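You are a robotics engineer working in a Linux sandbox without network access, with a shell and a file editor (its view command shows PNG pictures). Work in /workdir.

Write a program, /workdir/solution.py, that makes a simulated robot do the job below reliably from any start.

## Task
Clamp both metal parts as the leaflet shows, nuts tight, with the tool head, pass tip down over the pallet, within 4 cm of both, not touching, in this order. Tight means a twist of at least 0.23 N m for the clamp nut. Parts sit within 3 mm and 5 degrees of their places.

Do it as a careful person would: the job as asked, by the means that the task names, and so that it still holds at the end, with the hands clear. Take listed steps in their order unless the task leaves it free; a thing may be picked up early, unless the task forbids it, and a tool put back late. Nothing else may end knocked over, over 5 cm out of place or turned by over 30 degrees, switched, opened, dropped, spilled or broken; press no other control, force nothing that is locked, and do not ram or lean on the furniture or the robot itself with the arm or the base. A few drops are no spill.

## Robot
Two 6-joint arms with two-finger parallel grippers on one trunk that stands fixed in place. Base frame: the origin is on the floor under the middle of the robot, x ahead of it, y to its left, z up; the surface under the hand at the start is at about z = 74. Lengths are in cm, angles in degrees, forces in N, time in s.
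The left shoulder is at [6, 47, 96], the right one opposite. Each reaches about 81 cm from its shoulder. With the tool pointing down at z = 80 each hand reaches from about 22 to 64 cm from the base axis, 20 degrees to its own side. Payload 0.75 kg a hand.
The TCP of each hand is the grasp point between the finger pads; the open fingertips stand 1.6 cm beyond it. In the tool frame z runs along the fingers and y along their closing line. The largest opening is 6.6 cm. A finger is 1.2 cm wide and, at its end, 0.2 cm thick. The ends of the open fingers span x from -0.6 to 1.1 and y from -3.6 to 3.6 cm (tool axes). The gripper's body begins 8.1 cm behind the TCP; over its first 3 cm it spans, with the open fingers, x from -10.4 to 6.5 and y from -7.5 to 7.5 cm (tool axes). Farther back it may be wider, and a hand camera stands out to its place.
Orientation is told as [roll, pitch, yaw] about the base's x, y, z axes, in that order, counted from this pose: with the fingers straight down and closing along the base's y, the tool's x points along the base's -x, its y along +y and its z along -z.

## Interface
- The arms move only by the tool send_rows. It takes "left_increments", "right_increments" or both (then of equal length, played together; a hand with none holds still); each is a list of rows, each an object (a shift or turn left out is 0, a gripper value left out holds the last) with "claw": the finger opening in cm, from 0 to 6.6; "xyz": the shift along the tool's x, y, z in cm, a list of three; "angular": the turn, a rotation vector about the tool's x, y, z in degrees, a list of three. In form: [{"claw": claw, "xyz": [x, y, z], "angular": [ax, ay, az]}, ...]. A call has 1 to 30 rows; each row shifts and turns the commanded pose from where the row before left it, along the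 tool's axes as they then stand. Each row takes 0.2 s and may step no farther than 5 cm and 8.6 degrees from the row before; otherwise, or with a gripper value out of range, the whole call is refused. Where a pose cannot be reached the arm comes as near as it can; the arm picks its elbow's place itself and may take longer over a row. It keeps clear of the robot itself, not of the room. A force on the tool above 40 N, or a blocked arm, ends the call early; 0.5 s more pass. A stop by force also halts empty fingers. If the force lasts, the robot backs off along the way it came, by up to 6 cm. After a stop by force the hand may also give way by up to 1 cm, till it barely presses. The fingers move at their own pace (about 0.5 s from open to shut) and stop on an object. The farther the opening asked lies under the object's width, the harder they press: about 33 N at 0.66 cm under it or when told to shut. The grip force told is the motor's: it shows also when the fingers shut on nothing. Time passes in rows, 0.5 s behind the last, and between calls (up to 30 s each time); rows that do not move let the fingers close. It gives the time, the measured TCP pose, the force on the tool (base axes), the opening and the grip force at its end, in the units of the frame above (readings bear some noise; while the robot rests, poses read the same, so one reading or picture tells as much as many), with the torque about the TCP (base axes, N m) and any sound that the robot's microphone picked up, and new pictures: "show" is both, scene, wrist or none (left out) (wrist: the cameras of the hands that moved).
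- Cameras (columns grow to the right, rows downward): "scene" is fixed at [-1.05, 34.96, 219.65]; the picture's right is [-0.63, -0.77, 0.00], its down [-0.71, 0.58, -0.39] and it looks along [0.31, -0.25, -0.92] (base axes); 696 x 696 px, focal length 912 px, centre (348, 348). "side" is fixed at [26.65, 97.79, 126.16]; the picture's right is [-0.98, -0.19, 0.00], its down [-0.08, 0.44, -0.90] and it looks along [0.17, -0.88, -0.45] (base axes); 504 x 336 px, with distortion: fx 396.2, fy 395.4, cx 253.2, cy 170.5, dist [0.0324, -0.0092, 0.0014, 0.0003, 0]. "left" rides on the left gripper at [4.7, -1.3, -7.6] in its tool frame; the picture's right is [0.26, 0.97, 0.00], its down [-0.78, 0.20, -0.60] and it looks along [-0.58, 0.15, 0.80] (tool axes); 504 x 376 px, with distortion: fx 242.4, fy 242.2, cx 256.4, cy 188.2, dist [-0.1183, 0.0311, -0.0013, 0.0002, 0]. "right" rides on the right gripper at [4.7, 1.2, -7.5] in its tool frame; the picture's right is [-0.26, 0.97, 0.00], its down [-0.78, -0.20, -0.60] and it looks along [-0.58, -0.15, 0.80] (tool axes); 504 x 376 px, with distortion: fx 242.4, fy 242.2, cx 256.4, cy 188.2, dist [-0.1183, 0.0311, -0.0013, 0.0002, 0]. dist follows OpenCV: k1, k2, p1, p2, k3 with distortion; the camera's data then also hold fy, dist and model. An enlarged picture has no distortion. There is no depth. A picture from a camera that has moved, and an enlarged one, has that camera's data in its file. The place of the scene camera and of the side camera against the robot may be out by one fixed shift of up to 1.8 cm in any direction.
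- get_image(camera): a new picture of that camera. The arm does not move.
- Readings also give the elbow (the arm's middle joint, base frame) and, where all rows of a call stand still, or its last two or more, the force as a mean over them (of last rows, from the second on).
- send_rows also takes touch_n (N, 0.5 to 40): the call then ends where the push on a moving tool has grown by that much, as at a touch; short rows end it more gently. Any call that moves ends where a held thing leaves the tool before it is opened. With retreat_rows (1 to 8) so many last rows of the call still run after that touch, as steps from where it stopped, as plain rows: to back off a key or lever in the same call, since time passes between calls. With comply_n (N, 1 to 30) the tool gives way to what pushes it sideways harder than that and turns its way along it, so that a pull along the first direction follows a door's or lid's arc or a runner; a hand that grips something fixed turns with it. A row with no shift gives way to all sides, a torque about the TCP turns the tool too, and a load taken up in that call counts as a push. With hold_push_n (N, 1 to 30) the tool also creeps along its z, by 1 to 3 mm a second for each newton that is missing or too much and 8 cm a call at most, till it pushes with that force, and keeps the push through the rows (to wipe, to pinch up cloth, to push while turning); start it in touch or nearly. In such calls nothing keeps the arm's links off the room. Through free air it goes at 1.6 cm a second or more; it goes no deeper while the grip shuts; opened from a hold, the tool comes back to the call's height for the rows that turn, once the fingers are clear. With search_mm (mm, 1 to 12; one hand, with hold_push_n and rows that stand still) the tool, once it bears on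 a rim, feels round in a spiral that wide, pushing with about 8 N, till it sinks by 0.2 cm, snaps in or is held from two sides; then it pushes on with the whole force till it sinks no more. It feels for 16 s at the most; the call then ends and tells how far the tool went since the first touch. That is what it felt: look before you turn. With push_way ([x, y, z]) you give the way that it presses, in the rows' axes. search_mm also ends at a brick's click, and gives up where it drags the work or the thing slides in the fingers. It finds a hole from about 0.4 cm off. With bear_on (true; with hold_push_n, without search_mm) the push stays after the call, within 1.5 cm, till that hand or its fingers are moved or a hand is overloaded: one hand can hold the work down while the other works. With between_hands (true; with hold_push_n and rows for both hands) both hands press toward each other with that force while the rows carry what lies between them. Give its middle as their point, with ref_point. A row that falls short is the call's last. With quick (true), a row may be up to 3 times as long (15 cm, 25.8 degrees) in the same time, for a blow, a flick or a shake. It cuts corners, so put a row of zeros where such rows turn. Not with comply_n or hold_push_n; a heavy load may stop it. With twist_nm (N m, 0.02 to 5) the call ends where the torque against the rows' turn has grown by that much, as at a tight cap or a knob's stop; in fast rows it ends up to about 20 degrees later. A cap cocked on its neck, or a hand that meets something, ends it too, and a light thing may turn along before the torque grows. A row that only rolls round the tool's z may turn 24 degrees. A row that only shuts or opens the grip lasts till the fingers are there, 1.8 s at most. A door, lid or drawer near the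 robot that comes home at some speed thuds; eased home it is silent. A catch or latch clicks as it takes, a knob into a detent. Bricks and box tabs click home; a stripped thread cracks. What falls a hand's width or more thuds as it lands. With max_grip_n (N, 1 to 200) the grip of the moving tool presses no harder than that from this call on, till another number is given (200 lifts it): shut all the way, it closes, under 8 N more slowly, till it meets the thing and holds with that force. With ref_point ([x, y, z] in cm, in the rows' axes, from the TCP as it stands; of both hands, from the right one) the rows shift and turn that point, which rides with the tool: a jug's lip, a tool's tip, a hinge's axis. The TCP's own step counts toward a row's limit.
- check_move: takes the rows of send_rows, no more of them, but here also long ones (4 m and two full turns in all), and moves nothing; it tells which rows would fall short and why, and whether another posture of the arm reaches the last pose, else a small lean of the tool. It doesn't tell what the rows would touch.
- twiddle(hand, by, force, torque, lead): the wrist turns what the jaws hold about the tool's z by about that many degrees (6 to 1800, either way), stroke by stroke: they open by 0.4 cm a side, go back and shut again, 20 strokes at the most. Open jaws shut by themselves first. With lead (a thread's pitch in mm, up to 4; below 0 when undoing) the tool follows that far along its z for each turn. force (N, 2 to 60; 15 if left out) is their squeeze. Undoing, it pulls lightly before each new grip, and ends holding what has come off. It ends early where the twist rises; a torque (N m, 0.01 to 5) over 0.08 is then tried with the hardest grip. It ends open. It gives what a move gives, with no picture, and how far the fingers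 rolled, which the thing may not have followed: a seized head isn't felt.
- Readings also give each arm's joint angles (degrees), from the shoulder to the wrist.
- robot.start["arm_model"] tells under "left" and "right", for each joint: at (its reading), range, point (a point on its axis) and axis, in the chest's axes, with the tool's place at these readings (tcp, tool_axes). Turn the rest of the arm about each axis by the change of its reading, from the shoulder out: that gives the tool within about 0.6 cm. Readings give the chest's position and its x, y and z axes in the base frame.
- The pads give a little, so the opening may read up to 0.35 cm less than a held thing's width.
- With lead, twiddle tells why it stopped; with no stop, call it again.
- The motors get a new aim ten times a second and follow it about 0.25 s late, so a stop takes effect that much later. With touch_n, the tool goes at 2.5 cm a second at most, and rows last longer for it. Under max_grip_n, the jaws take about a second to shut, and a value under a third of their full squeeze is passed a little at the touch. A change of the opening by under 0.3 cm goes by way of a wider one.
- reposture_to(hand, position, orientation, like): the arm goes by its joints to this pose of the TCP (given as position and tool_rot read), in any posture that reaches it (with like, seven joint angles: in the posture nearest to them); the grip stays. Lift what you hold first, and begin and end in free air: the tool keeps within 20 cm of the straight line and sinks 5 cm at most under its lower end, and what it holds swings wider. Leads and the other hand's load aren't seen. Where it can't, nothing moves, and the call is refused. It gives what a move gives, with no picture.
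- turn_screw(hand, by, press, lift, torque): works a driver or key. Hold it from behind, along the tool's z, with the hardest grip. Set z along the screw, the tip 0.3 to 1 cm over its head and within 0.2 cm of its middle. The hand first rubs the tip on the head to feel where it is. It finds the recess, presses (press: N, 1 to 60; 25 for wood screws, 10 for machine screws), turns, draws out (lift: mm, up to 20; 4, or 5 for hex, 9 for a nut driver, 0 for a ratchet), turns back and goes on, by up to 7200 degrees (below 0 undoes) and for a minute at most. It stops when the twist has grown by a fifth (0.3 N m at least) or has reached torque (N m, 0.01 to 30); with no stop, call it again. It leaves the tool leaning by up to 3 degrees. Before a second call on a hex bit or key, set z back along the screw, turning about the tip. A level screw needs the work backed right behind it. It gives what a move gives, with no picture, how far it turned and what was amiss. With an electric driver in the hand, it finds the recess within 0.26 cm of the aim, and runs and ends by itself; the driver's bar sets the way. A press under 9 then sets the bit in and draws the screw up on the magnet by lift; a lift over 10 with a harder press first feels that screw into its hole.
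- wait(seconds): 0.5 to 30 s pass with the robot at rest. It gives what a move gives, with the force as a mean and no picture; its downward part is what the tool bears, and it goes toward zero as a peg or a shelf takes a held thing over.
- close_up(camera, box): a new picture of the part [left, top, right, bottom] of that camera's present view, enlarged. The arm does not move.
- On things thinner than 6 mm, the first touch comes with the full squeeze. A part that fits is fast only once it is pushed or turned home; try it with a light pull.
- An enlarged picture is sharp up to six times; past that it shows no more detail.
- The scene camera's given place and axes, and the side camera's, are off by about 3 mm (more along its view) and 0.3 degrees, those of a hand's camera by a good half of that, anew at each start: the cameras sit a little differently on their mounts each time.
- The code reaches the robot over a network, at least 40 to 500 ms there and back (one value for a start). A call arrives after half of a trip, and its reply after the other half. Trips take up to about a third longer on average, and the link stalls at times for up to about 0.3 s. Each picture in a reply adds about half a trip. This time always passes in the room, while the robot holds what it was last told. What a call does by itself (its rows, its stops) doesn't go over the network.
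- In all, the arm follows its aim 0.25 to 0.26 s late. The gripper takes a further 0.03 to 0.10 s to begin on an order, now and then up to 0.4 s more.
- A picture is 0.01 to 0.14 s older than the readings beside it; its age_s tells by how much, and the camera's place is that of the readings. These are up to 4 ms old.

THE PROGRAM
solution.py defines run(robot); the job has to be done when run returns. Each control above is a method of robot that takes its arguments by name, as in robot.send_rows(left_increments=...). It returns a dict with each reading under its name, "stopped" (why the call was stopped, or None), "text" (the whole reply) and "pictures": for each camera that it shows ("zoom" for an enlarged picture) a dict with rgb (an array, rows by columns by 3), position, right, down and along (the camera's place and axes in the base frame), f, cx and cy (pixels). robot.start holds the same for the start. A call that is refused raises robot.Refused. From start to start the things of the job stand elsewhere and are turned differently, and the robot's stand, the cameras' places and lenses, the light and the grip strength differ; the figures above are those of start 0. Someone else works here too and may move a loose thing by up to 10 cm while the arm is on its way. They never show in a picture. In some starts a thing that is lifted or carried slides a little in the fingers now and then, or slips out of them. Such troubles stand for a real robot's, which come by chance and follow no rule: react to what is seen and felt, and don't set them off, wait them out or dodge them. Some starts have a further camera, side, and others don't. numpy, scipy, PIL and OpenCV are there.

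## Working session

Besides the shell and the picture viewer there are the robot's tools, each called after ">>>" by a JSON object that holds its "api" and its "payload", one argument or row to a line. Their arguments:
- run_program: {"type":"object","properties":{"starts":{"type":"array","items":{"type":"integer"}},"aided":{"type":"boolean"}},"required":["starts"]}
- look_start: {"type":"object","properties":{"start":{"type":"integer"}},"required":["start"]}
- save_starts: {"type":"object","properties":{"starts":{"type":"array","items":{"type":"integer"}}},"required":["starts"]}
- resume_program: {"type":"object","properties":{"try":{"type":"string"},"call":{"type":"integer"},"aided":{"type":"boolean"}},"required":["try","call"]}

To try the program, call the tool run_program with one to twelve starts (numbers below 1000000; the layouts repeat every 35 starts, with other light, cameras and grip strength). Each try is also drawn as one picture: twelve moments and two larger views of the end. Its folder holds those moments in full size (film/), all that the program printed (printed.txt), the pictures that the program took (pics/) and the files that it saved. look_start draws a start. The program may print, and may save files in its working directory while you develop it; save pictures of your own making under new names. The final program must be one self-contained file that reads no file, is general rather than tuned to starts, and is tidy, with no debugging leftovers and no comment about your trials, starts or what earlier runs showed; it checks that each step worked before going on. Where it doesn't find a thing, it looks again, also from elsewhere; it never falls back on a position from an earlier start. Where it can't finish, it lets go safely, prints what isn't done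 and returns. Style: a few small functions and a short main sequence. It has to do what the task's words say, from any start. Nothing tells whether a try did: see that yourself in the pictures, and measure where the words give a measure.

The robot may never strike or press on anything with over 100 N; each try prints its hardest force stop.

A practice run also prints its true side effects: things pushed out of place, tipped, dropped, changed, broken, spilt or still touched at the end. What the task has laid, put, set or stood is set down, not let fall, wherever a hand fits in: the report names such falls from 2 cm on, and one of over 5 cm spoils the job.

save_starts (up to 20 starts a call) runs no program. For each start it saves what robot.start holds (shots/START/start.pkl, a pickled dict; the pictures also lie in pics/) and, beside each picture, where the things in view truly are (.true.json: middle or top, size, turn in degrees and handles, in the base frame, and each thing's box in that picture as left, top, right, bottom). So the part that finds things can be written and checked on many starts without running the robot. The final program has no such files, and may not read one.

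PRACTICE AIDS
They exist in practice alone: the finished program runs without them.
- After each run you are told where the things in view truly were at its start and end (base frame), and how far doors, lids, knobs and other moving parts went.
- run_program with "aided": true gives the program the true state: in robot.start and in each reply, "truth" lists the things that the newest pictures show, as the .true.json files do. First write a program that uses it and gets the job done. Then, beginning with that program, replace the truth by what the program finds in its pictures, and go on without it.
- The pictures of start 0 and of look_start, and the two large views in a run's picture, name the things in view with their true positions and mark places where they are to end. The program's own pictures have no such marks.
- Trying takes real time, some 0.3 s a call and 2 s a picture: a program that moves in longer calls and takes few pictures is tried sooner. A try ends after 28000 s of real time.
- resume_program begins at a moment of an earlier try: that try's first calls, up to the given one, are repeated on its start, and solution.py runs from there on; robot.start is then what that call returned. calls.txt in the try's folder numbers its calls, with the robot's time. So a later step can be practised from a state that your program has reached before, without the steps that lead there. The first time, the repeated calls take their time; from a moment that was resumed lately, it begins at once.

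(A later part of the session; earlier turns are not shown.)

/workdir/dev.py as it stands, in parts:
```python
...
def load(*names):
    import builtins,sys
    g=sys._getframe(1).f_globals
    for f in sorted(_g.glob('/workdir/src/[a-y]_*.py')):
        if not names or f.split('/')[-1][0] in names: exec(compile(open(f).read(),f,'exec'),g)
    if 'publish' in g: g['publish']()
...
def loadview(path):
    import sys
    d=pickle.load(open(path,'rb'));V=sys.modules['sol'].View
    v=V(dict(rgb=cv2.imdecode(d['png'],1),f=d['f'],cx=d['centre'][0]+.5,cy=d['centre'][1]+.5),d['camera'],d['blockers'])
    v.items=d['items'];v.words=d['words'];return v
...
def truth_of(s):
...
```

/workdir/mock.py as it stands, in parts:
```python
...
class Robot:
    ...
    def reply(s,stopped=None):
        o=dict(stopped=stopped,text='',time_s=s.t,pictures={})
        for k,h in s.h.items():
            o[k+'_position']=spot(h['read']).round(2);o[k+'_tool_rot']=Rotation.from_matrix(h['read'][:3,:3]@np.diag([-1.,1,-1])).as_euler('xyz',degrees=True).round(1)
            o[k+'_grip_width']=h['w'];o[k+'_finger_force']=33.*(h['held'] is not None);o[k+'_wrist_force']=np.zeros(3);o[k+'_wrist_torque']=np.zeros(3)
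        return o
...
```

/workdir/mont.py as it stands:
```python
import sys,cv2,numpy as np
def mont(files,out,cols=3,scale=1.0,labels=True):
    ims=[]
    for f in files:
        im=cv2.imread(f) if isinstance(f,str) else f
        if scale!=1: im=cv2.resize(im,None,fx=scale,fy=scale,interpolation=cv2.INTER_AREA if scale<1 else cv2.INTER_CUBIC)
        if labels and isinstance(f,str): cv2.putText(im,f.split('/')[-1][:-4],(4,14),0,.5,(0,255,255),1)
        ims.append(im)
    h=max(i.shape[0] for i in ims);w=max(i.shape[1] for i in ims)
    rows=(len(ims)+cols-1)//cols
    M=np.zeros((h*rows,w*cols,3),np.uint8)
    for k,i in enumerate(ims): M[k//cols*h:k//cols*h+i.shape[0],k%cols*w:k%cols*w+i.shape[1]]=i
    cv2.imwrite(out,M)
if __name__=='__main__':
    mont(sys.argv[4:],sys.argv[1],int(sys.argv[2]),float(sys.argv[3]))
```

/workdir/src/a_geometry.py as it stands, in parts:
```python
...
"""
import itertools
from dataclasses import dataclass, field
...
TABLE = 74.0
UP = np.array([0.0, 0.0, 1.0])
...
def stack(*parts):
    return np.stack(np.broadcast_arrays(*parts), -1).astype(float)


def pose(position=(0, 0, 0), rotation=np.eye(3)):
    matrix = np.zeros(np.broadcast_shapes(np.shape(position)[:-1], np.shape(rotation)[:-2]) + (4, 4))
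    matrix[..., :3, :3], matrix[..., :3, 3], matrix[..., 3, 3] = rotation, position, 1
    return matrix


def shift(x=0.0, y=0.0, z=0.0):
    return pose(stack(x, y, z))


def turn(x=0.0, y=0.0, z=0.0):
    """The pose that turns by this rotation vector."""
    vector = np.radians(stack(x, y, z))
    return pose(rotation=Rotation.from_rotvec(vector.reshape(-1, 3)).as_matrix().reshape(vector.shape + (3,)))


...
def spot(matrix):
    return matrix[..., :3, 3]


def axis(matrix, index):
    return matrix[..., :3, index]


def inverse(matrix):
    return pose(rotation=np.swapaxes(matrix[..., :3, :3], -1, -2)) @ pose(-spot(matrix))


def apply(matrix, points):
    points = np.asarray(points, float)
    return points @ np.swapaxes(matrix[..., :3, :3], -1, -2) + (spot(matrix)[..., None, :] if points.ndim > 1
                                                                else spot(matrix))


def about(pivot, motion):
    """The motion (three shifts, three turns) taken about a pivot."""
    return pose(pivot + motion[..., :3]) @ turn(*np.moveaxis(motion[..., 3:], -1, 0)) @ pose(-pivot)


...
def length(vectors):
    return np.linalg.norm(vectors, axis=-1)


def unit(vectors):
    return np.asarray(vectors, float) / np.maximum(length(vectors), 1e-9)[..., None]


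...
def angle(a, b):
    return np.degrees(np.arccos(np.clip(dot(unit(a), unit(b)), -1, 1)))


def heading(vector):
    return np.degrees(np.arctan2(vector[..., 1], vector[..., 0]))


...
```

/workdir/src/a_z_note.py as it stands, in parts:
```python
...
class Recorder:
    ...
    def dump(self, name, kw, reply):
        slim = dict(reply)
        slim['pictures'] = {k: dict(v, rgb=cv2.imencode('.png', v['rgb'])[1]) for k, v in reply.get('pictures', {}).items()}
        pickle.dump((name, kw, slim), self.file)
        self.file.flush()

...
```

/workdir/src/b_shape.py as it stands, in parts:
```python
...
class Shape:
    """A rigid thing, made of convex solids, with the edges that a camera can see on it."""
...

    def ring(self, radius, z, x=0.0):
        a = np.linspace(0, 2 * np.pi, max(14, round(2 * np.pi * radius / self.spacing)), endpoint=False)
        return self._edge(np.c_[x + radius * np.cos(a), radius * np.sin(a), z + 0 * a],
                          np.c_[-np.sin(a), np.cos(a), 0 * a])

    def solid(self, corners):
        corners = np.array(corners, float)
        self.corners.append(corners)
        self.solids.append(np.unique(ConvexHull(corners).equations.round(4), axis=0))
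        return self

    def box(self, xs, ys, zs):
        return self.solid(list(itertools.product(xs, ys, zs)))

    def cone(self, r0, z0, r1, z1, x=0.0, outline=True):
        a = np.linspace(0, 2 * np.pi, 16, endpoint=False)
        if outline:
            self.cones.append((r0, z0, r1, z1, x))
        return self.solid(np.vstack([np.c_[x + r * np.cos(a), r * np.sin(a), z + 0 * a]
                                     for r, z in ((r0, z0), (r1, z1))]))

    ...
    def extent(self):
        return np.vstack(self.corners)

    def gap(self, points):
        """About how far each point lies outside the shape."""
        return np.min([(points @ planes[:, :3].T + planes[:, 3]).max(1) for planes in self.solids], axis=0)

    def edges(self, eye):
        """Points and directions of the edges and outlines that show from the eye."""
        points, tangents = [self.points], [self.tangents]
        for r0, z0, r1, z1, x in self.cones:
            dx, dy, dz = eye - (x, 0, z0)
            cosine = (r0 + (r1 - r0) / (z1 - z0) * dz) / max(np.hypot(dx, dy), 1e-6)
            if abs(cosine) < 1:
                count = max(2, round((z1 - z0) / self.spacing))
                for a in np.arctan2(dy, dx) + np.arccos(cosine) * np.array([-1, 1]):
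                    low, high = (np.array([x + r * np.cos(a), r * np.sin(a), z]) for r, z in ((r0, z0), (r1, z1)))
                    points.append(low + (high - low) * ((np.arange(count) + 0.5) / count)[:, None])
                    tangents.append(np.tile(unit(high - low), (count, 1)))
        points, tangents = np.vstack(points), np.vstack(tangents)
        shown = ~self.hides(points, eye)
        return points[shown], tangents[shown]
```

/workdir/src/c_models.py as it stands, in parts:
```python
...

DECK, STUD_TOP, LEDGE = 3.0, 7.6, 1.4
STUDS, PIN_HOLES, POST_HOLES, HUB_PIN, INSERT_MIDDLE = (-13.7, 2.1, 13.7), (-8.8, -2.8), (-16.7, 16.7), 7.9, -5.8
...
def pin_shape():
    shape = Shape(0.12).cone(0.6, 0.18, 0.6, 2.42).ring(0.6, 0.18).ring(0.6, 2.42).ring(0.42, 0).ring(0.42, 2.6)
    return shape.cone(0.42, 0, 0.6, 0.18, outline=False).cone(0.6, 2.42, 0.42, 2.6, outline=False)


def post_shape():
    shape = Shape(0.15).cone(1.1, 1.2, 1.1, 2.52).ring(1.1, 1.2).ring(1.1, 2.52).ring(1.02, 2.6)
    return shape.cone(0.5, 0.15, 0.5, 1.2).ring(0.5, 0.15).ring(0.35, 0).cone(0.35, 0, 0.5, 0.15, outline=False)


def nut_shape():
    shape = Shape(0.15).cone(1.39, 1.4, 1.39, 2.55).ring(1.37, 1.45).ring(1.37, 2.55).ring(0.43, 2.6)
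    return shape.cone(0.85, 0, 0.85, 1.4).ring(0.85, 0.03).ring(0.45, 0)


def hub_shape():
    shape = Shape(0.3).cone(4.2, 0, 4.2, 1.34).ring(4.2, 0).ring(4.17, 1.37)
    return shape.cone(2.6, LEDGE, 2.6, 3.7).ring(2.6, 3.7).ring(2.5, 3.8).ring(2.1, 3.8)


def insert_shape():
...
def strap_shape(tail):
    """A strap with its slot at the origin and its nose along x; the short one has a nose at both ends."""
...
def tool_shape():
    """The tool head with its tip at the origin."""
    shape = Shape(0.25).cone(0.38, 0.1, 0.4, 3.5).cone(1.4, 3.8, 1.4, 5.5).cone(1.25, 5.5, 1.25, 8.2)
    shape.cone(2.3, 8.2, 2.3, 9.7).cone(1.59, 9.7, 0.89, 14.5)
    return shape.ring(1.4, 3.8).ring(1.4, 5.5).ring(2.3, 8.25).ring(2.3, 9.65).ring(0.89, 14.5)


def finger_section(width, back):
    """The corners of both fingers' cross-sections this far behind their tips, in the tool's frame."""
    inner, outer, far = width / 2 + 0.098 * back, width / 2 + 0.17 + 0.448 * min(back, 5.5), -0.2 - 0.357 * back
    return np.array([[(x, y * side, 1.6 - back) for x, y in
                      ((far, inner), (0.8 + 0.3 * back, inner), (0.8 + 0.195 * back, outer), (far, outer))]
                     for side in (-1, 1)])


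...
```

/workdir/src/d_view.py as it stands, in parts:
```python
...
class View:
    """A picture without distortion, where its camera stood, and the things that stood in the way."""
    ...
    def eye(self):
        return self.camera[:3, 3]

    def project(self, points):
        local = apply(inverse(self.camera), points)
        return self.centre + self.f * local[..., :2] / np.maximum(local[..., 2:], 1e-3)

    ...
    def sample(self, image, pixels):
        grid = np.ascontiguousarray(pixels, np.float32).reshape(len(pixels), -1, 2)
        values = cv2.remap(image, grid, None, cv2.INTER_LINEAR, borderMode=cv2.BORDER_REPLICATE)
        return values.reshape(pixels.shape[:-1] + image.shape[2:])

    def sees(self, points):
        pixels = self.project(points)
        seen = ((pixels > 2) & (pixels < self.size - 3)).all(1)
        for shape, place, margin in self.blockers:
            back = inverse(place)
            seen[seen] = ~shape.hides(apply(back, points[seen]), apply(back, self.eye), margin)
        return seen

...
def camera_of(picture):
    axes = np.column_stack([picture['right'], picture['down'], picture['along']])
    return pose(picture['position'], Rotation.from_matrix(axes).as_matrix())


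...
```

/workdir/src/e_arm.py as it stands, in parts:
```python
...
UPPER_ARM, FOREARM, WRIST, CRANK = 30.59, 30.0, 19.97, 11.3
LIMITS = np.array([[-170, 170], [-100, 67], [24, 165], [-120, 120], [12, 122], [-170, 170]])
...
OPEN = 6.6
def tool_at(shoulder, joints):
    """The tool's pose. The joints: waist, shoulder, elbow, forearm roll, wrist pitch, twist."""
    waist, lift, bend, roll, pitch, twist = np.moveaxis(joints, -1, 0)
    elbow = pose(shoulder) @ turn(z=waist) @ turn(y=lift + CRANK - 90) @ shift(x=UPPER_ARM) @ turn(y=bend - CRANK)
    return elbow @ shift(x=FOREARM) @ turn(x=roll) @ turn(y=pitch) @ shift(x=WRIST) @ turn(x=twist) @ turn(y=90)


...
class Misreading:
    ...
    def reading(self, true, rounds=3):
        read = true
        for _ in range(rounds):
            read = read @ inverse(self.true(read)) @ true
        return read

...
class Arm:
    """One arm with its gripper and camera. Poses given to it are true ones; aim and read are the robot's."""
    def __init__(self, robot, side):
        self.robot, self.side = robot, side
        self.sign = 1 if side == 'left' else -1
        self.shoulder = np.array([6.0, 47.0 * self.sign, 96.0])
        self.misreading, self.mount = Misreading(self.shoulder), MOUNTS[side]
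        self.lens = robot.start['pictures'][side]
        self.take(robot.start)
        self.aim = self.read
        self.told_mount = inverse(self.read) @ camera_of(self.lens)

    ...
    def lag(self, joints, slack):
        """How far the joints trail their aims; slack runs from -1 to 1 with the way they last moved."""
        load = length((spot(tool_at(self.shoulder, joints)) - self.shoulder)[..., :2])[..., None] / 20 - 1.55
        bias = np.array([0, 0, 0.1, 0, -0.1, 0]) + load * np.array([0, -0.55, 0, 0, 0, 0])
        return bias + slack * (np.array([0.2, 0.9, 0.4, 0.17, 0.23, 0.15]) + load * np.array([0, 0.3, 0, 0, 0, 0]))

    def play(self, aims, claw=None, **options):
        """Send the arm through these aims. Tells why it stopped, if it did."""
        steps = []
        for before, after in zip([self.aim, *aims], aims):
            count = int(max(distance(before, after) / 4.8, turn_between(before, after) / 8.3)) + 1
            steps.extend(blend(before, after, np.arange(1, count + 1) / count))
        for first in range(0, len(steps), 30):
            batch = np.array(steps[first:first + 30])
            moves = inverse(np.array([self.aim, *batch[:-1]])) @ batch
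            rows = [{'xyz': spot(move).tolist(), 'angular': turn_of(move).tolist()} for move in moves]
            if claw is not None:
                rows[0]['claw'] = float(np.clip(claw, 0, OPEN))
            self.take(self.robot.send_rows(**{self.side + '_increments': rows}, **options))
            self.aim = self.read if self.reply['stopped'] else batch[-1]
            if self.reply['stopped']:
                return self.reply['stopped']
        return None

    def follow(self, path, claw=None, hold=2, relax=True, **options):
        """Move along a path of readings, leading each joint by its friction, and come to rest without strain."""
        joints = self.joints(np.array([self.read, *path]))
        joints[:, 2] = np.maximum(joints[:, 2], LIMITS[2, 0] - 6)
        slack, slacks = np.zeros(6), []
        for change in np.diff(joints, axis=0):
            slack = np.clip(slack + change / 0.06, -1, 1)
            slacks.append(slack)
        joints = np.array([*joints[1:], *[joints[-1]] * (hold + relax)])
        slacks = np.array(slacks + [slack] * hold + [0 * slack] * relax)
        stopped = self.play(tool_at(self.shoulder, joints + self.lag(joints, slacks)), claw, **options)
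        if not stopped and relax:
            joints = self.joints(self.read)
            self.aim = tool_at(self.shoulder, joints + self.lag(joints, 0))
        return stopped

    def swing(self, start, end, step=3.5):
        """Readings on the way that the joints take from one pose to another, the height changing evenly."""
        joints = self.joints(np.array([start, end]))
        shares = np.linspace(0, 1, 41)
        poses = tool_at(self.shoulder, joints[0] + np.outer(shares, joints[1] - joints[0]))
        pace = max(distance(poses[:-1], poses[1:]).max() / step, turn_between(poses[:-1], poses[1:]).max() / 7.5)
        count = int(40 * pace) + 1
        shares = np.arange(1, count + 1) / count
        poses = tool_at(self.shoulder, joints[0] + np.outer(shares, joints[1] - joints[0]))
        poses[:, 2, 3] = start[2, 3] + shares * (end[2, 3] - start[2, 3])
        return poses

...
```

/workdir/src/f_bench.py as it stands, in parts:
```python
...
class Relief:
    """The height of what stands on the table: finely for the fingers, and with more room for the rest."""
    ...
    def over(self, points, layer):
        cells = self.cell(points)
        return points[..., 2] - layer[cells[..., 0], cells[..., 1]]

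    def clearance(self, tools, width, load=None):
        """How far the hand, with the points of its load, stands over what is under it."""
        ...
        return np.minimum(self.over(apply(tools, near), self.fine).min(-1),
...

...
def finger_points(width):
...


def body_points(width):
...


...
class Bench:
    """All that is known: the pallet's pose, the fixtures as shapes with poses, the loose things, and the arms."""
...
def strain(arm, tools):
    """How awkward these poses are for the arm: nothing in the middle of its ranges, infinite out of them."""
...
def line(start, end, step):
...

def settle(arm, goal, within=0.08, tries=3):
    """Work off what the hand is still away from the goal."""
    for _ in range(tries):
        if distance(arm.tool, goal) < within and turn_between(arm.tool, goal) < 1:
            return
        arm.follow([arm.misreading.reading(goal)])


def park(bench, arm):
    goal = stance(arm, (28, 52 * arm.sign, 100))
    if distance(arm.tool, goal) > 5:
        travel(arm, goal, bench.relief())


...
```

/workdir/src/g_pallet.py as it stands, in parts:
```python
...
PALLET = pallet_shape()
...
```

View /workdir/view/a.png

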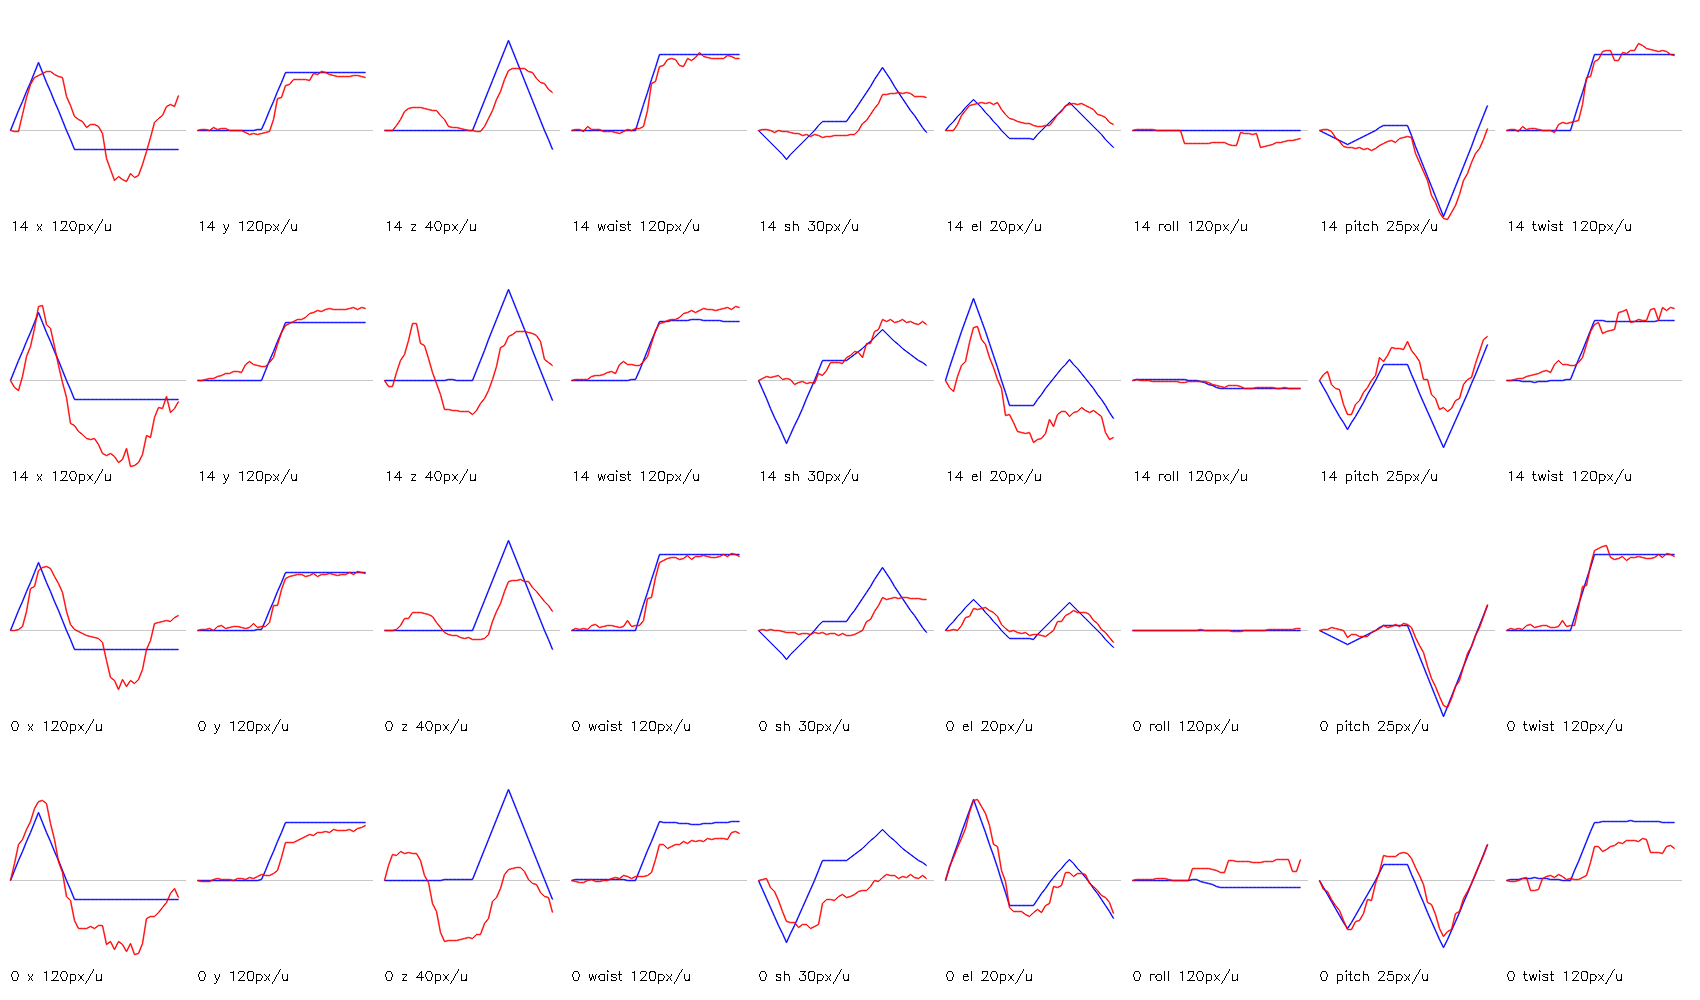

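```bash
cd /workdir
python3 - <<'E'
f='/workdir/src/e_arm.py';s=open(f).read()
a=s.index("    def follow(self");b=s.index("    def swing(self")
s=s[:a]+'''    def follow(self, path, claw=None, pressing=False, **options):
        """Move along a path of readings, leading each joint by its friction."""
        joints = self.joints(np.array([self.read, *path]))
        joints[:, 2] = np.maximum(joints[:, 2], LIMITS[2, 0] - 6)
        marks, slacks = joints[0], []
        for now in joints[1:]:
            moved = np.abs(now - marks) > 0.07
            self.slack, marks = np.where(moved, np.sign(now - marks), self.slack), np.where(moved, now, marks)
            slacks.append(self.slack)
        aims = tool_at(self.shoulder, joints[1:] + self.lag(joints[1:], np.array(slacks)))
        stopped = self.play([*aims, aims[-1]], claw, **options)
        if not stopped and not pressing:
            self.resync()
        return stopped

    def resync(self):
        """With the hand in free air, its aim lies as far from its reading as the friction tells."""
        joints = self.joints(self.read)
        self.aim = tool_at(self.shoulder, joints + self.lag(joints, self.slack))

    def grip(self, width, **options):
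        self.play([self.aim] * 3, width, **options)

'''+s[b:]
s=s.replace("        self.aim = self.read\n        self.told","        self.aim, self.slack = self.read, np.zeros(6)\n        self.told")
s=s.replace("np.array([0.2, 0.9, 0.4, 0.17, 0.23, 0.15])","np.array([0.17, 0.8, 0.35, 0.08, 0.15, 0.08])")
s=s.replace("            self.aim = self.read if self.reply['stopped'] else batch[-1]\n            if self.reply['stopped']:\n","            self.aim = batch[-1]\n            if self.reply['stopped']:\n                self.aim, self.slack = self.read, np.zeros(6)\n")
open(f,'w').write(s)

f='/workdir/src/f_bench.py';s=open(f).read()
a=s.index("def settle(");b=s.index("def park(")
s=s[:a]+'''def glide(arm, goal, step=0.6, by_wrist=None, **options):
    """Go straight to a goal close by.

    by_wrist is a point that is to get there by a tilt of the wrist, whose joints have the least friction.
    """
    if by_wrist is not None:
        wrist, there = (apply(tool, (0, 0, -WRIST)) for tool in (arm.tool, goal))
        tilt = np.degrees(np.cross(UP, wrist - there) / (there - by_wrist)[2])
        goal = about(by_wrist, np.r_[0, 0, 0, tilt / max(1, length(tilt) / 1.5)]) @ goal
    return arm.follow(line(arm.read, arm.misreading.reading(goal), step), **options)


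'''+s[b:]
open(f,'w').write(s)

f='/workdir/src/d_view.py';s=open(f).read()
s=s.replace('''    def project(self''','''    def within(self, frame):
        """The same view, with all its poses told in this frame."""
        view, back = copy.copy(self), inverse(frame)
        view.camera = back @ self.camera
        view.blockers = [(shape, back @ place, margin) for shape, place, margin in self.blockers]
        return view

    def project(self''')
open(f,'w').write(s)
f='/workdir/src/a_geometry.py';s=open(f).read()
s=s.replace("import itertools","import copy\nimport itertools");open(f,'w').write(s)

f='/workdir/src/b_shape.py';s=open(f).read()
s=s.replace("def ring(self, radius, z, x=0.0):","def ring(self, radius, z, x=0.0, y=0.0):").replace("np.c_[x + radius * np.cos(a), radius * np.sin(a), z + 0 * a]","stack(x + radius * np.cos(a), y + radius * np.sin(a), z)").replace("z),\n                          np.c_[-np.sin(a), np.cos(a), 0 * a])","z), stack(-np.sin(a), np.cos(a), 0))")
s=s.replace("z1, x=0.0, outline=True","z1, x=0.0, y=0.0, outline=True").replace("(r0, z0, r1, z1, x))","(r0, z0, r1, z1, x, y))")
s=s.replace("""np.vstack([np.c_[x + r * np.cos(a), r * np.sin(a), z + 0 * a]
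                                     for r, z in ((r0, z0), (r1, z1))]))""","np.vstack([stack(x + r * np.cos(a), y + r * np.sin(a), z) for r, z in ((r0, z0), (r1, z1))]))")
s=s.replace("for r0, z0, r1, z1, x in self.cones","for r0, z0, r1, z1, x, y in self.cones").replace("eye - (x, 0, z0)","eye - (x, y, z0)").replace("(np.array([x + r * np.cos(a), r * np.sin(a), z]) for","(stack(x + r * np.cos(a), y + r * np.sin(a), z) for")
open(f,'w').write(s)

f='/workdir/src/c_models.py';s=open(f).read()
s=s.replace('''def finger_section''','''def board_shape(for_clamps):
    """One of the two blue boards with its holders; its label is at the end of least y."""
    shape = Shape(0.6).box((-10, 10), (-15, 15), (0, BOARD))
    shape.line((-10, -15, BOARD), (10, -15, BOARD), (10, 15, BOARD), (-10, 15, BOARD), closed=True)
    shape.spacing = 0.25
    posts = [(1.05, 2.0, *at) for at in ((-6.2, 11.5), (-6.2, 5), (-1.2, -10.5), (4.8, -10.5))]
    if for_clamps:
        posts = [(2.05, 6.6, -2, 10.5)] + [(0.35, 1.8, 6, y) for y in (2.5, -4, -10.5)]
        for y in (2.5, -4, -10.5):
            shape.box((-6.2, -2.2), (y - 0.8, y + 0.8), (BOARD, 1.2))
            shape.line((-6.2, y - 0.8, 1.2), (-2.2, y - 0.8, 1.2), (-2.2, y + 0.8, 1.2), (-6.2, y + 0.8, 1.2), closed=True)
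    for radius, top, x, y in posts:
        shape.cone(radius, BOARD, radius, top, x, y).ring(radius, top, x, y)
    return shape


def leaflet_shape():
    """The leaflet, with the middle of its front foot at the origin."""
    shape = Shape(0.6).solid([(x, y, z) for x, z in ((0, 0), (14.8, 26.5), (19.3, 0)) for y in (-21, 21)])
    return shape.line((14.8, -21, 26.5), (0, -21, 0), (0, 21, 0), (14.8, 21, 26.5))


def finger_section''').replace("DECK, STUD_TOP, LEDGE = 3.0, 7.6, 1.4","BOARD, DECK, STUD_TOP, LEDGE = 0.8, 3.0, 7.6, 1.4")
open(f,'w').write(s)
E
cat > src/h_kinds.py <<'E'


# ---------------------------------------------------------------- the loose things and how to hold them

SPINS = turn(z=np.arange(0, 360, 15))
HALF_TURNS = turn(z=np.array([0, 180]))


class Kind:
    """A kind of loose thing: its shape, the turns that leave it the same, how it can rest and be held.

    A hold is a point between the fingers, the width there, and how far the fingertips reach past the point.
    """

    def __init__(self, name, shape, symmetries, rests, holds, leans):
        self.name, self.shape, self.symmetries = name, shape, symmetries
        self.round = len(symmetries) >= len(SPINS)
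        self.points = np.vstack([shape.points, shape.extent()])[::3]
        low, high = shape.extent().min(0), shape.extent().max(0)
        self.middle, self.radius = (low + high) / 2, length(shape.extent() - (low + high) / 2).max()
        self.rests = [self.resting(turn(y=tilt), (0, 0, 0)) for tilt in rests]
        sideways = (0,) if self.round else (0, -6, 6, -12, 12)
        flips = (0,) if len(symmetries) > 1 else (0, 180)
        grasps = [(pose(point) @ turn(y=180 + lean) @ turn(x=side) @ turn(z=flip) @ shift(-0.3, 0, bite - 1.6), width)
                  for point, width, bite in holds for lean in leans for side in sideways for flip in flips]
        grasps = [(grasp, width) for grasp, width in grasps
                  if shape.gap(apply(grasp, np.vstack([finger_points(width + 0.5), body_points(width)]))).min() > 0]
        self.grasps, self.widths = (np.array(part) for part in zip(*grasps))

    def resting(self, turned, point):
        """The pose, turned like that, with its middle over the point and its foot at the point's height."""
        middle = apply(turned, self.middle)
        return pose(point - stack(middle[0], middle[1], apply(turned, self.shape.extent())[:, 2].min())) @ turned


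ANY_LEAN, UPRIGHT = np.arange(-180, 180, 7.5), np.arange(-45, 46, 7.5)
PIN = Kind('dowel pin', pin_shape(), np.vstack([SPINS, shift(z=2.6) @ turn(y=180) @ SPINS]), (0, 90),
           [((0, 0, 2.0), 1.2, 0.25)], np.arange(-52.5, 53, 7.5))
POST = Kind('heel post', post_shape(), SPINS, (0, 90, 180), [((0, 0, 1.9), 2.2, 0.3), ((0, 0, 0.5), 1.0, 0.2)], ANY_LEAN)
NUT = Kind('clamp nut', nut_shape(), SPINS, (0, 90, 180), [((0, 0, 2.0), 2.8, 0.8), ((0, 0, 0.6), 1.7, 0.3)], ANY_LEAN)
HUB = Kind('hub blank', hub_shape(), SPINS, (0,), [((0, 0, 2.6), 5.2, 0.5)], UPRIGHT)
INSERT = Kind('tread insert', insert_shape(), HALF_TURNS, (0,), [((0, 0, 1.3), 5.4, 0.5)], UPRIGHT)
LONG = Kind('long strap', strap_shape(4.1), np.eye(4)[None], (0,), [((-0.6, 0, 0.6), 2.4, 0.25)], UPRIGHT)
SHORT = Kind('short strap', strap_shape(2.9), HALF_TURNS, (0,), [((0, 0, 0.6), 2.4, 0.25)], UPRIGHT)
TOOL = Kind('tool head', tool_shape(), SPINS, (90,), [((0, 0, 8.95), 4.6, 0.8)],
            np.r_[-75:-29:7.5, 30:76:7.5])
STOCK = {PIN: 2, POST: 2, NUT: 3, HUB: 1, INSERT: 1, LONG: 2, SHORT: 1, TOOL: 1}


@dataclass(eq=False)
class Thing:
    """A loose thing: its pose (None while it is held or lost), its pose in the hand, and whether it is fitted."""
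    kind: Kind
    place: np.ndarray = None
    grip: np.ndarray = None
    fitted: bool = False

    @property
    def middle(self):
        return apply(self.place, self.kind.middle)


@dataclass(eq=False)
class Seat:
    """Where a thing belongs, in the pallet's frame, and how far above that it first meets its hole or pin."""
    kind: Kind
    place: np.ndarray
    entry: float


def seats():
    """The places on the pallet, in the leaflet's order."""
    strap = DECK + LEDGE
    return ([Seat(PIN, shift(x, 0, DECK - 1.4), 1.4) for x in PIN_HOLES]
            + [Seat(INSERT, shift(INSERT_MIDDLE, 0, DECK), 1.2), Seat(HUB, shift(HUB_PIN, 0, DECK), 1.2)]
            + [Seat(POST, shift(x, 0, DECK - 1.2), 1.2) for x in POST_HOLES]
            + [Seat(kind, shift(x, 0, strap) @ turn(z=yaw), STUD_TOP - strap)
               for kind, x, yaw in zip((LONG, SHORT, LONG), STUDS, (0, 0, 180))]
            + [Seat(NUT, shift(x, 0, strap + 1.2), STUD_TOP - strap - 1.2) for x in STUDS])
E
cat > src/i_plan.py <<'E'


# ---------------------------------------------------------------- choosing hands, grasps and stops on the way

MOVE_COST = 3.0


def tool_costs(arm, tools, widths, relief, rise, most_lean=56):
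    """How bad each of these poses is for taking or leaving a thing, with a straight rise above it."""
    costs = np.full(len(tools), np.inf)
    lean, slant = angle(axis(tools, 2), -UP), np.abs(90 - angle(axis(tools, 1), UP))
    chosen = np.flatnonzero((lean < most_lean) & (slant < 14))
    if not len(chosen):
        return costs
    costs[chosen] = np.maximum(strain(arm, tools[chosen]), strain(arm, shift(z=rise) @ tools[chosen]))
    sight = angle(tools[:, :3, :3] @ unit((0.3, 0, 1.6) - spot(arm.mount)), -UP)
    costs += (lean / 32) ** 2 + (slant / 9) ** 2 + (np.maximum(sight - 35, 0) / 40) ** 2
    for width in np.unique(widths):
        chosen = np.flatnonzero(np.isfinite(costs) & (widths == width))
        tight, wide = (relief.clearance(tools[chosen], min(width + more, OPEN)) for more in (0.6, 1.8))
        room = relief.over(apply(tools[chosen], body_points(width)), relief.wide).min(-1)
        costs[chosen] += np.where(tight < 0, np.inf, 0) + 1.5 * (wide < 0) + np.clip(2.2 - room, 0, 2) ** 2
    return costs


def grasp_costs(arm, kind, place, relief, rise=4.0, most_lean=56):
    """For each grasp of a thing at this pose: its least cost, and the tool's pose for that."""
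    tools = place @ kind.symmetries @ kind.grasps[:, None]
    widths = np.repeat(kind.widths, tools.shape[1])
    costs = tool_costs(arm, tools.reshape(-1, 4, 4), widths, relief, rise, most_lean).reshape(tools.shape[:2])
    costs += np.abs(arm.joints(tools)[..., 5]) / 600
    return costs.min(1), tools[np.arange(len(tools)), costs.argmin(1)]


def free_spots(relief, radius, count=8):
    """Roomy spots on the table or on a board, first those that both hands reach."""
    room = np.zeros(relief.CELLS, np.float32)
    for level in (TABLE, TABLE + BOARD):
        flat = (np.abs(relief.height - level) < 0.2).astype(np.uint8)
        room = np.maximum(room, cv2.distanceTransform(flat, cv2.DIST_L2, 5) * relief.STEP)
    cells = np.stack(np.meshgrid(*(np.arange(0, n, 4) for n in relief.CELLS), indexing='ij'), -1).reshape(-1, 2)
    x, y = (relief.CORNER + relief.STEP * cells).T
    room, level = room[tuple(cells.T)], relief.height[tuple(cells.T)]
    worth = np.minimum(room - radius, 4) - 0.12 * np.abs(y) - 0.1 * np.abs(x - 36)
    worth[(room < radius + 0.8) | (x < 27 + radius) | (x > 60) | (np.abs(y) > 60)] = -np.inf
    spots = []
    while len(spots) < count and np.isfinite(worth.max()):
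        best = worth.argmax()
        spots.append(np.array([x[best], y[best], level[best]]))
        worth[np.hypot(x - x[best], y - y[best]) < 4 + 1.2 * len(spots)] = -np.inf
    return spots


def stopovers(kind, relief, start):
    """Poses in which the thing can be put down to be taken up anew."""
    tilted = angle(axis(start, 2), UP) > 30 and (kind is not PIN or angle(axis(start, 2), UP) < 150)
    poses = []
    for point in free_spots(relief, kind.radius):
        for rest in kind.rests[:2 if tilted else 1]:
            yaws = [0] if kind.round and rest[2, 2] > 0.9 else range(0, 180 if kind in (SHORT, INSERT) else 360, 30)
            poses.extend(pose(point) @ turn(z=yaw) @ rest for yaw in yaws)
    return poses


@dataclass
class Move:
    """One carry: the arm, the tool's pose for taking, the width it grips, and the stopover (None for the seat)."""
    cost: float
    arm: Arm
    tool: np.ndarray
    width: float
    stopover: np.ndarray


def plan_move(bench, thing, seat):
    """The first carry of the cheapest series that brings the thing to its seat."""
    kind, relief = thing.kind, bench.relief(thing)

    def table(place, *limits):
        return [np.concatenate(part) for part in
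                zip(*(grasp_costs(arm, kind, place, relief, *limits) for arm in bench.arms))]

    taking, tools = table(thing.place)
    if kind is NUT:
        leaving = 40 * table(bench.pallet @ seat.place @ shift(z=seat.entry), 2, 25)[0]
        leaving -= leaving.min() if np.isfinite(leaving.min()) else 0
    else:
        leaving = table(bench.pallet @ seat.place, seat.entry + 3, 47)[0]
    onward, targets = leaving, [None] * len(leaving)
    if (taking + leaving).min() > MOVE_COST + taking.min():
        poses = stopovers(kind, relief, thing.place)
        costs = np.array([table(place)[0] for place in poses]).reshape(len(poses), len(leaving))
        for _ in range(3 if poses else 0):
            via = costs + (costs + onward).min(1)[:, None] + MOVE_COST
            targets = [poses[k] if better else old
                       for k, better, old in zip(via.argmin(0), via.min(0) < onward, targets)]
            onward = np.minimum(onward, via.min(0))
    best = np.argmin(taking + onward)
    return Move((taking + onward)[best], bench.arms[best // len(kind.grasps)], tools[best],
                kind.widths[best % len(kind.grasps)], targets[best])
E
cat > exp/truth.py <<'E'
def from_truth(bench,truth):
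    kinds={k.name:k for k in STOCK}
    names=[o['name'] for o in truth]
    pal=[o for o in truth if o['name']=='pallet'][0];P=pose((*pal['centre'][:2],74))@turn(z=pal['yaw'])
    if bench.pallet is None: bench.pallet=P;bench.fixtures.append((PALLET,P))
    D=bench.pallet@inverse(P)
    for o in truth:
        if o['name'] in kinds:
            k=kinds[o['name']];tilt=o['tilt'] if o['tilt']>45 else 0
            bench.things.append(Thing(k,D@pose(o['centre'])@turn(z=o['yaw'])@turn(y=tilt)@pose(-k.middle)))
        elif 'board' in o['name']: bench.fixtures.append((board_shape(o['name'][0]=='c'),D@pose((*o['centre'][:2],74))@turn(z=o['yaw'])))
    foot=max([pal['centre'][0]+19]+[o['centre'][0]+2 for o in truth if o['name'] in kinds and abs(o['centre'][1]-pal['centre'][1])<21])
    bench.fixtures.append((leaflet_shape(),shift(foot,pal['centre'][1],74)))
E
cat > /tmp/a.py <<'E'
from dev import *; load(); exec(open('exp/truth.py').read())
import time
print([(k.name,len(k.grasps),k.radius.round(1)) for k in STOCK])
for s in range(20):
    class R: start=pickle.load(open(f'shots/{s}/start.pkl','rb'))
    b=Bench([Arm(R,'left'),Arm(R,'right')]);from_truth(b,truth_of(s));out=[];t0=time.time()
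    for seat in seats():
        ms=[(plan_move(b,t,seat),t) for t in b.things if t.kind is seat.kind and not t.fitted]
        m,t=min(ms,key=lambda x:x[0].cost);w=seat.kind.name.split()[-1][:3]+':'
        for i in range(5):
            if not np.isfinite(m.cost): w+='XXXXX';break
            w+=f'{m.arm.side[0].upper()}{angle(axis(m.tool,2),-UP):.0f}'
            if m.stopover is None: break
            t.place=m.stopover;m=plan_move(b,t,seat)
        t.place=b.pallet@seat.place;t.fitted=True;out.append(w)
    print(s,' '.join(out),round(time.time()-t0))
E
python3 - < /tmp/a.py
```

```text
[('dowel pin', 15, np.float64(1.4)), ('heel post', 74, np.float64(1.7)), ('clamp nut', 75, np.float64(1.9)), ('hub blank', 13, np.float64(4.6)), ('tread insert', 65, np.float64(7.1)), ('long strap', 130, np.float64(3.7)), ('short strap', 65, np.float64(3.2)), ('tool head', 14, np.float64(7.3))]
0 pin:L0 pin:L0 ins:L0 bla:L15 pos:L0 pos:L15R0 str:L10 str:R15 str:R0 nut:R0L0 nut:R0L0 nut:R0 2
1 pin:L0 pin:XXXXX ins:L0 bla:L15 pos:L0 pos:L8R15 str:R23 str:R23 str:XXXXX nut:R30L0 nut:R0 nut:R0 1
2 pin:L0 pin:L7 ins:L0 bla:L0 pos:L15 pos:L0 str:R7 str:L23 str:R10L30 nut:R0 nut:R30L0 nut:R30L0 2
3 pin:R0 pin:L23 ins:L23 bla:L30R30 pos:L0 pos:L8R0 str:R15 str:R0 str:R0 nut:R0L0 nut:R0 nut:R0 1
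4 pin:L0 pin:L0 ins:L0 bla:L23 pos:L0 pos:L8R0 str:L7 str:R15 str:R7 nut:R0L0 nut:R0L8 nut:R15R0 2
5 pin:L0 pin:L0 ins:L0 bla:L15 pos:L0 pos:XXXXX str:R0L0 str:R15 str:R7 nut:R15L0 nut:R45L45L0 nut:XXXXX 6
6 pin:R8 pin:L23 ins:L15 bla:L7R0 pos:L0 pos:L30R0 str:R23 str:R8 str:R8 nut:R0L0 nut:R0 nut:R45L45R0 5
7 pin:L0 pin:L23 ins:L8 bla:L38 pos:L0 pos:L15R0 str:R23 str:R0 str:XXXXX nut:R0L0 nut:R0 nut:R15R0 2
8 pin:L0 pin:L7 ins:L0 bla:L30 pos:L0 pos:L0R0 str:R7L0 str:R0 str:R0 nut:R0L0 nut:R7 nut:R0 3
9 pin:L0 pin:L38L8 ins:L8 bla:L30 pos:L0 pos:L38R0 str:R23 str:R0 str:XXXXX nut:R0L0 nut:R0 nut:R0 3
10 pin:L0 pin:R7 ins:L8 bla:L38 pos:L0 pos:L0R0 str:XXXXX str:XXXXX str:XXXXX nut:R0L0 nut:R0 nut:R30R0 2
11 pin:L0 pin:L0 ins:L0 bla:L15 pos:L0 pos:L0R0 str:R0L0 str:R15 str:R0 nut:R0L0 nut:R0L0 nut:R0 4
12 pin:L8 pin:L23 ins:L15 bla:XXXXX pos:L15 pos:R30 str:R16 str:R15 str:R0 nut:R0L0 nut:R0 nut:R0 1
13 pin:L7 pin:L15 ins:L7 bla:L0R0 pos:L0 pos:L7R0 str:R0L0 str:XXXXX str:R0 nut:R0L0 nut:R15 nut:R22R0 4
14 pin:L0 pin:L0 ins:L0 bla:L7 pos:L0 pos:L0R15 str:L0 str:R0L0 str:R7 nut:L0 nut:R7L0 nut:R38R8 3
15 pin:L0 pin:L8 ins:L0 bla:L30 pos:L0 pos:L0R0 str:R0L0 str:XXXXX str:R15 nut:R0L0 nut:R7 nut:R0 3
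16 pin:L0 pin:L7 ins:L0 bla:L22 pos:L0 pos:L8R0 str:R0L0 str:XXXXX str:R0 nut:R0L0 nut:R0L8 nut:R7 3
17 pin:L0 pin:XXXXX ins:L7 bla:L30 pos:L0 pos:L0R0 str:R15L0 str:R22 str:XXXXX nut:L0 nut:R15 nut:R23R0 2
18 pin:L0 pin:L30 ins:L8 bla:L0R0 pos:L0 pos:L15R0 str:R0L0 str:R15 str:R16 nut:R0L0 nut:R15 nut:R15R0 3
19 pin:R15 pin:XXXXX ins:L31 bla:L38R0 pos:L7 pos:R15 str:R0L15 str:R8 str:R0 nut:L15 nut:R0 nut:R0 3
```

```bash
cd /workdir; cat > /tmp/a.py <<'E'
from dev import *; load(); exec(open('exp/truth.py').read())
for s in (1,5,7,9,10,12,13,15,16,17,19):
    class R: start=pickle.load(open(f'shots/{s}/start.pkl','rb'))
    b=Bench([Arm(R,'left'),Arm(R,'right')]);from_truth(b,truth_of(s))
    for seat in seats():
        ms=[(plan_move(b,t,seat),t) for t in b.things if t.kind is seat.kind and not t.fitted]
        m,t=min(ms,key=lambda x:x[0].cost)
        if not np.isfinite(m.cost):
            rel=b.relief(t);k=t.kind
            tk=[grasp_costs(a,k,t.place,rel)[0].min() for a in b.arms];lv=[grasp_costs(a,k,b.pallet@seat.place,rel,seat.entry+3,47)[0].min() for a in b.arms]
            tk0=[grasp_costs(a,k,t.place,Relief([]))[0].min() for a in b.arms]
            print(s,k.name,t.middle.round(1),round(heading(axis(t.place,0))),'take',np.round(tk,1),'free',np.round(tk0,1),'leave',np.round(lv,1),'foot',b.fixtures[-1][1][0,3],'spots',len(free_spots(rel,k.radius)),free_spots(rel,k.radius)[:2])
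        t.place=b.pallet@seat.place;t.fitted=True
E
python3 - < /tmp/a.py
```

```text
1 dowel pin [61.3 21.1 75.3] -94 take [inf inf] free [0.3 inf] leave [0. 0.] foot 59.5 spots 8 [array([47., -9., 74.]), array([46.,  0., 74.])]
1 long strap [ 36.6 -44.1  74.6] -177 take [inf inf] free [inf  0.] leave [2.4 0.1] foot 59.5 spots 8 [array([50.,  0., 74.]), array([50., -6., 74.])]
5 heel post [49.7 25.5 75.1] -1 take [inf inf] free [ 0. inf] leave [inf 0.1] foot 62.5 spots 8 [array([31.,  0., 74.]), array([31.,  6., 74.])]
5 clamp nut [ 35.1 -31.4  76.1] 77 take [inf inf] free [inf  0.] leave [1.2 0. ] foot 62.5 spots 8 [array([31.,  0., 74.]), array([31., -6., 74.])]
7 long strap [56.  -6.3 74.6] -167 take [inf inf] free [inf 0.9] leave [inf 0.1] foot 63.4 spots 8 [array([31.,  0., 74.]), array([56.,  0., 74.])]
9 long strap [ 59.  -34.2  75.4] -50 take [inf inf] free [inf 0.1] leave [inf 0.1] foot 63.9 spots 8 [array([56.,  0., 74.]), array([56.,  6., 74.])]
10 long strap [ 57.5 -31.6  75.4] 180 take [inf inf] free [inf  0.] leave [0.1 1.1] foot 60.3 spots 8 [array([54.,  0., 74.]), array([42.        , 25.        , 74.80000305])]
10 short strap [ 49.4 -32.2  75.4] -117 take [inf inf] free [inf 0.1] leave [1.2 0.1] foot 60.3 spots 8 [array([54.,  0., 74.]), array([54.,  6., 74.])]
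10 long strap [58.  -7.8 74.6] 42 take [inf inf] free [inf 0.8] leave [inf 0.1] foot 60.3 spots 8 [array([54.,  0., 74.]), array([42.        , 25.        , 74.80000305])]
12 hub blank [51.5 23.7 76.7] 128 take [ 0. inf] free [ 0. inf] leave [inf  0.] foot 60.5 spots 8 [array([42.        , 21.        , 74.80000305]), array([48.        , 20.        , 74.80000305])]
13 short strap [ 62.4 -16.9  74.6] -85 take [inf inf] free [inf inf] leave [1.7 0.3] foot 68.4 spots 8 [array([35.,  0., 74.]), array([36.,  6., 74.])]
15 short strap [ 56.9 -24.7  75.4] -176 take [inf inf] free [inf  0.] leave [0.8 0.1] foot 64.4 spots 8 [array([31.,  0., 74.]), array([32.,  6., 74.])]
16 short strap [ 60.5 -13.7  74.6] 98 take [inf inf] free [inf inf] leave [0.1 1.8] foot 65.9 spots 8 [array([34.,  0., 74.]), array([35., -6., 74.])]
17 dowel pin [62.2  0.9 75.3] -113 take [inf inf] free [3.9 inf] leave [0.1 1.2] foot 67.8 spots 8 [array([36.,  6., 74.]), array([37., -7., 74.])]
17 long strap [ 65.5 -32.   75.1] -65 take [inf inf] free [inf 1.2] leave [inf 0.1] foot 67.8 spots 8 [array([34.,  8., 74.]), array([ 35., -10.,  74.])]
19 dowel pin [61.6  2.3 75.3] -111 take [inf inf] free [2.9 inf] leave [2.2 0.1] foot 69.7 spots 8 [array([36.,  0., 74.]), array([30.,  0., 74.])]
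```

```bash
cd /workdir; cat > /tmp/a.py <<'E'
from dev import *; load()
import glob
ims=[]
def best(run,p,r=7):
    c=[]
    for f in sorted(glob.glob(run+'/dbg/*.pkl')):
        v=loadview(f)
        if v.words[0]!='survey': continue
        P=np.array(p)+np.array([[0,0,0],[3,0,0],[-3,0,0],[0,3,0],[0,-3,0]])
        if v.sees(P).all(): c.append((angle(v.eye-p,UP),f))
    return loadview(min(c)[1])
def crop(v,p,r=7,label=''):
    g=stack(p[0]-np.linspace(-r,r,380)[:,None],p[1]-np.linspace(-r,r,380)[None],p[2])
    im=np.ascontiguousarray(v.sample(v.rgb,v.project(g))[:,:,::-1]);cv2.putText(im,label,(3,14),0,.5,(0,255,255));return im
for s,p in ((5,(49.7,25.5,75)),(5,(35.1,-31.4,76)),(9,(59,-34.2,75.4)),(17,(62.2,.9,75)),(17,(65.5,-32,75)),(2,(35.4,-36.2,75))):
    ims.append(crop(best(f'runs/007_start{s}',p),p,7,f'{s} {p}'))
for s,p in ((1,(36.6,-44.1,74.6)),(7,(56,-6.3,74.6)),(10,(58,-7.8,74.6)),(10,(57.5,-31.6,75.4)),(10,(49.4,-32.2,75.4)),(15,(56.9,-24.7,75.4))):
    z=pickle.load(open(f'shots/{s}/start.pkl','rb'))['pictures']['scene'];ims.append(crop(View(z,camera_of(z)),p,7,f'{s} {p}'))
mont(ims,'view/a.png',4,1)
E
python3 - < /tmp/a.py
```

```text
(no output)
```

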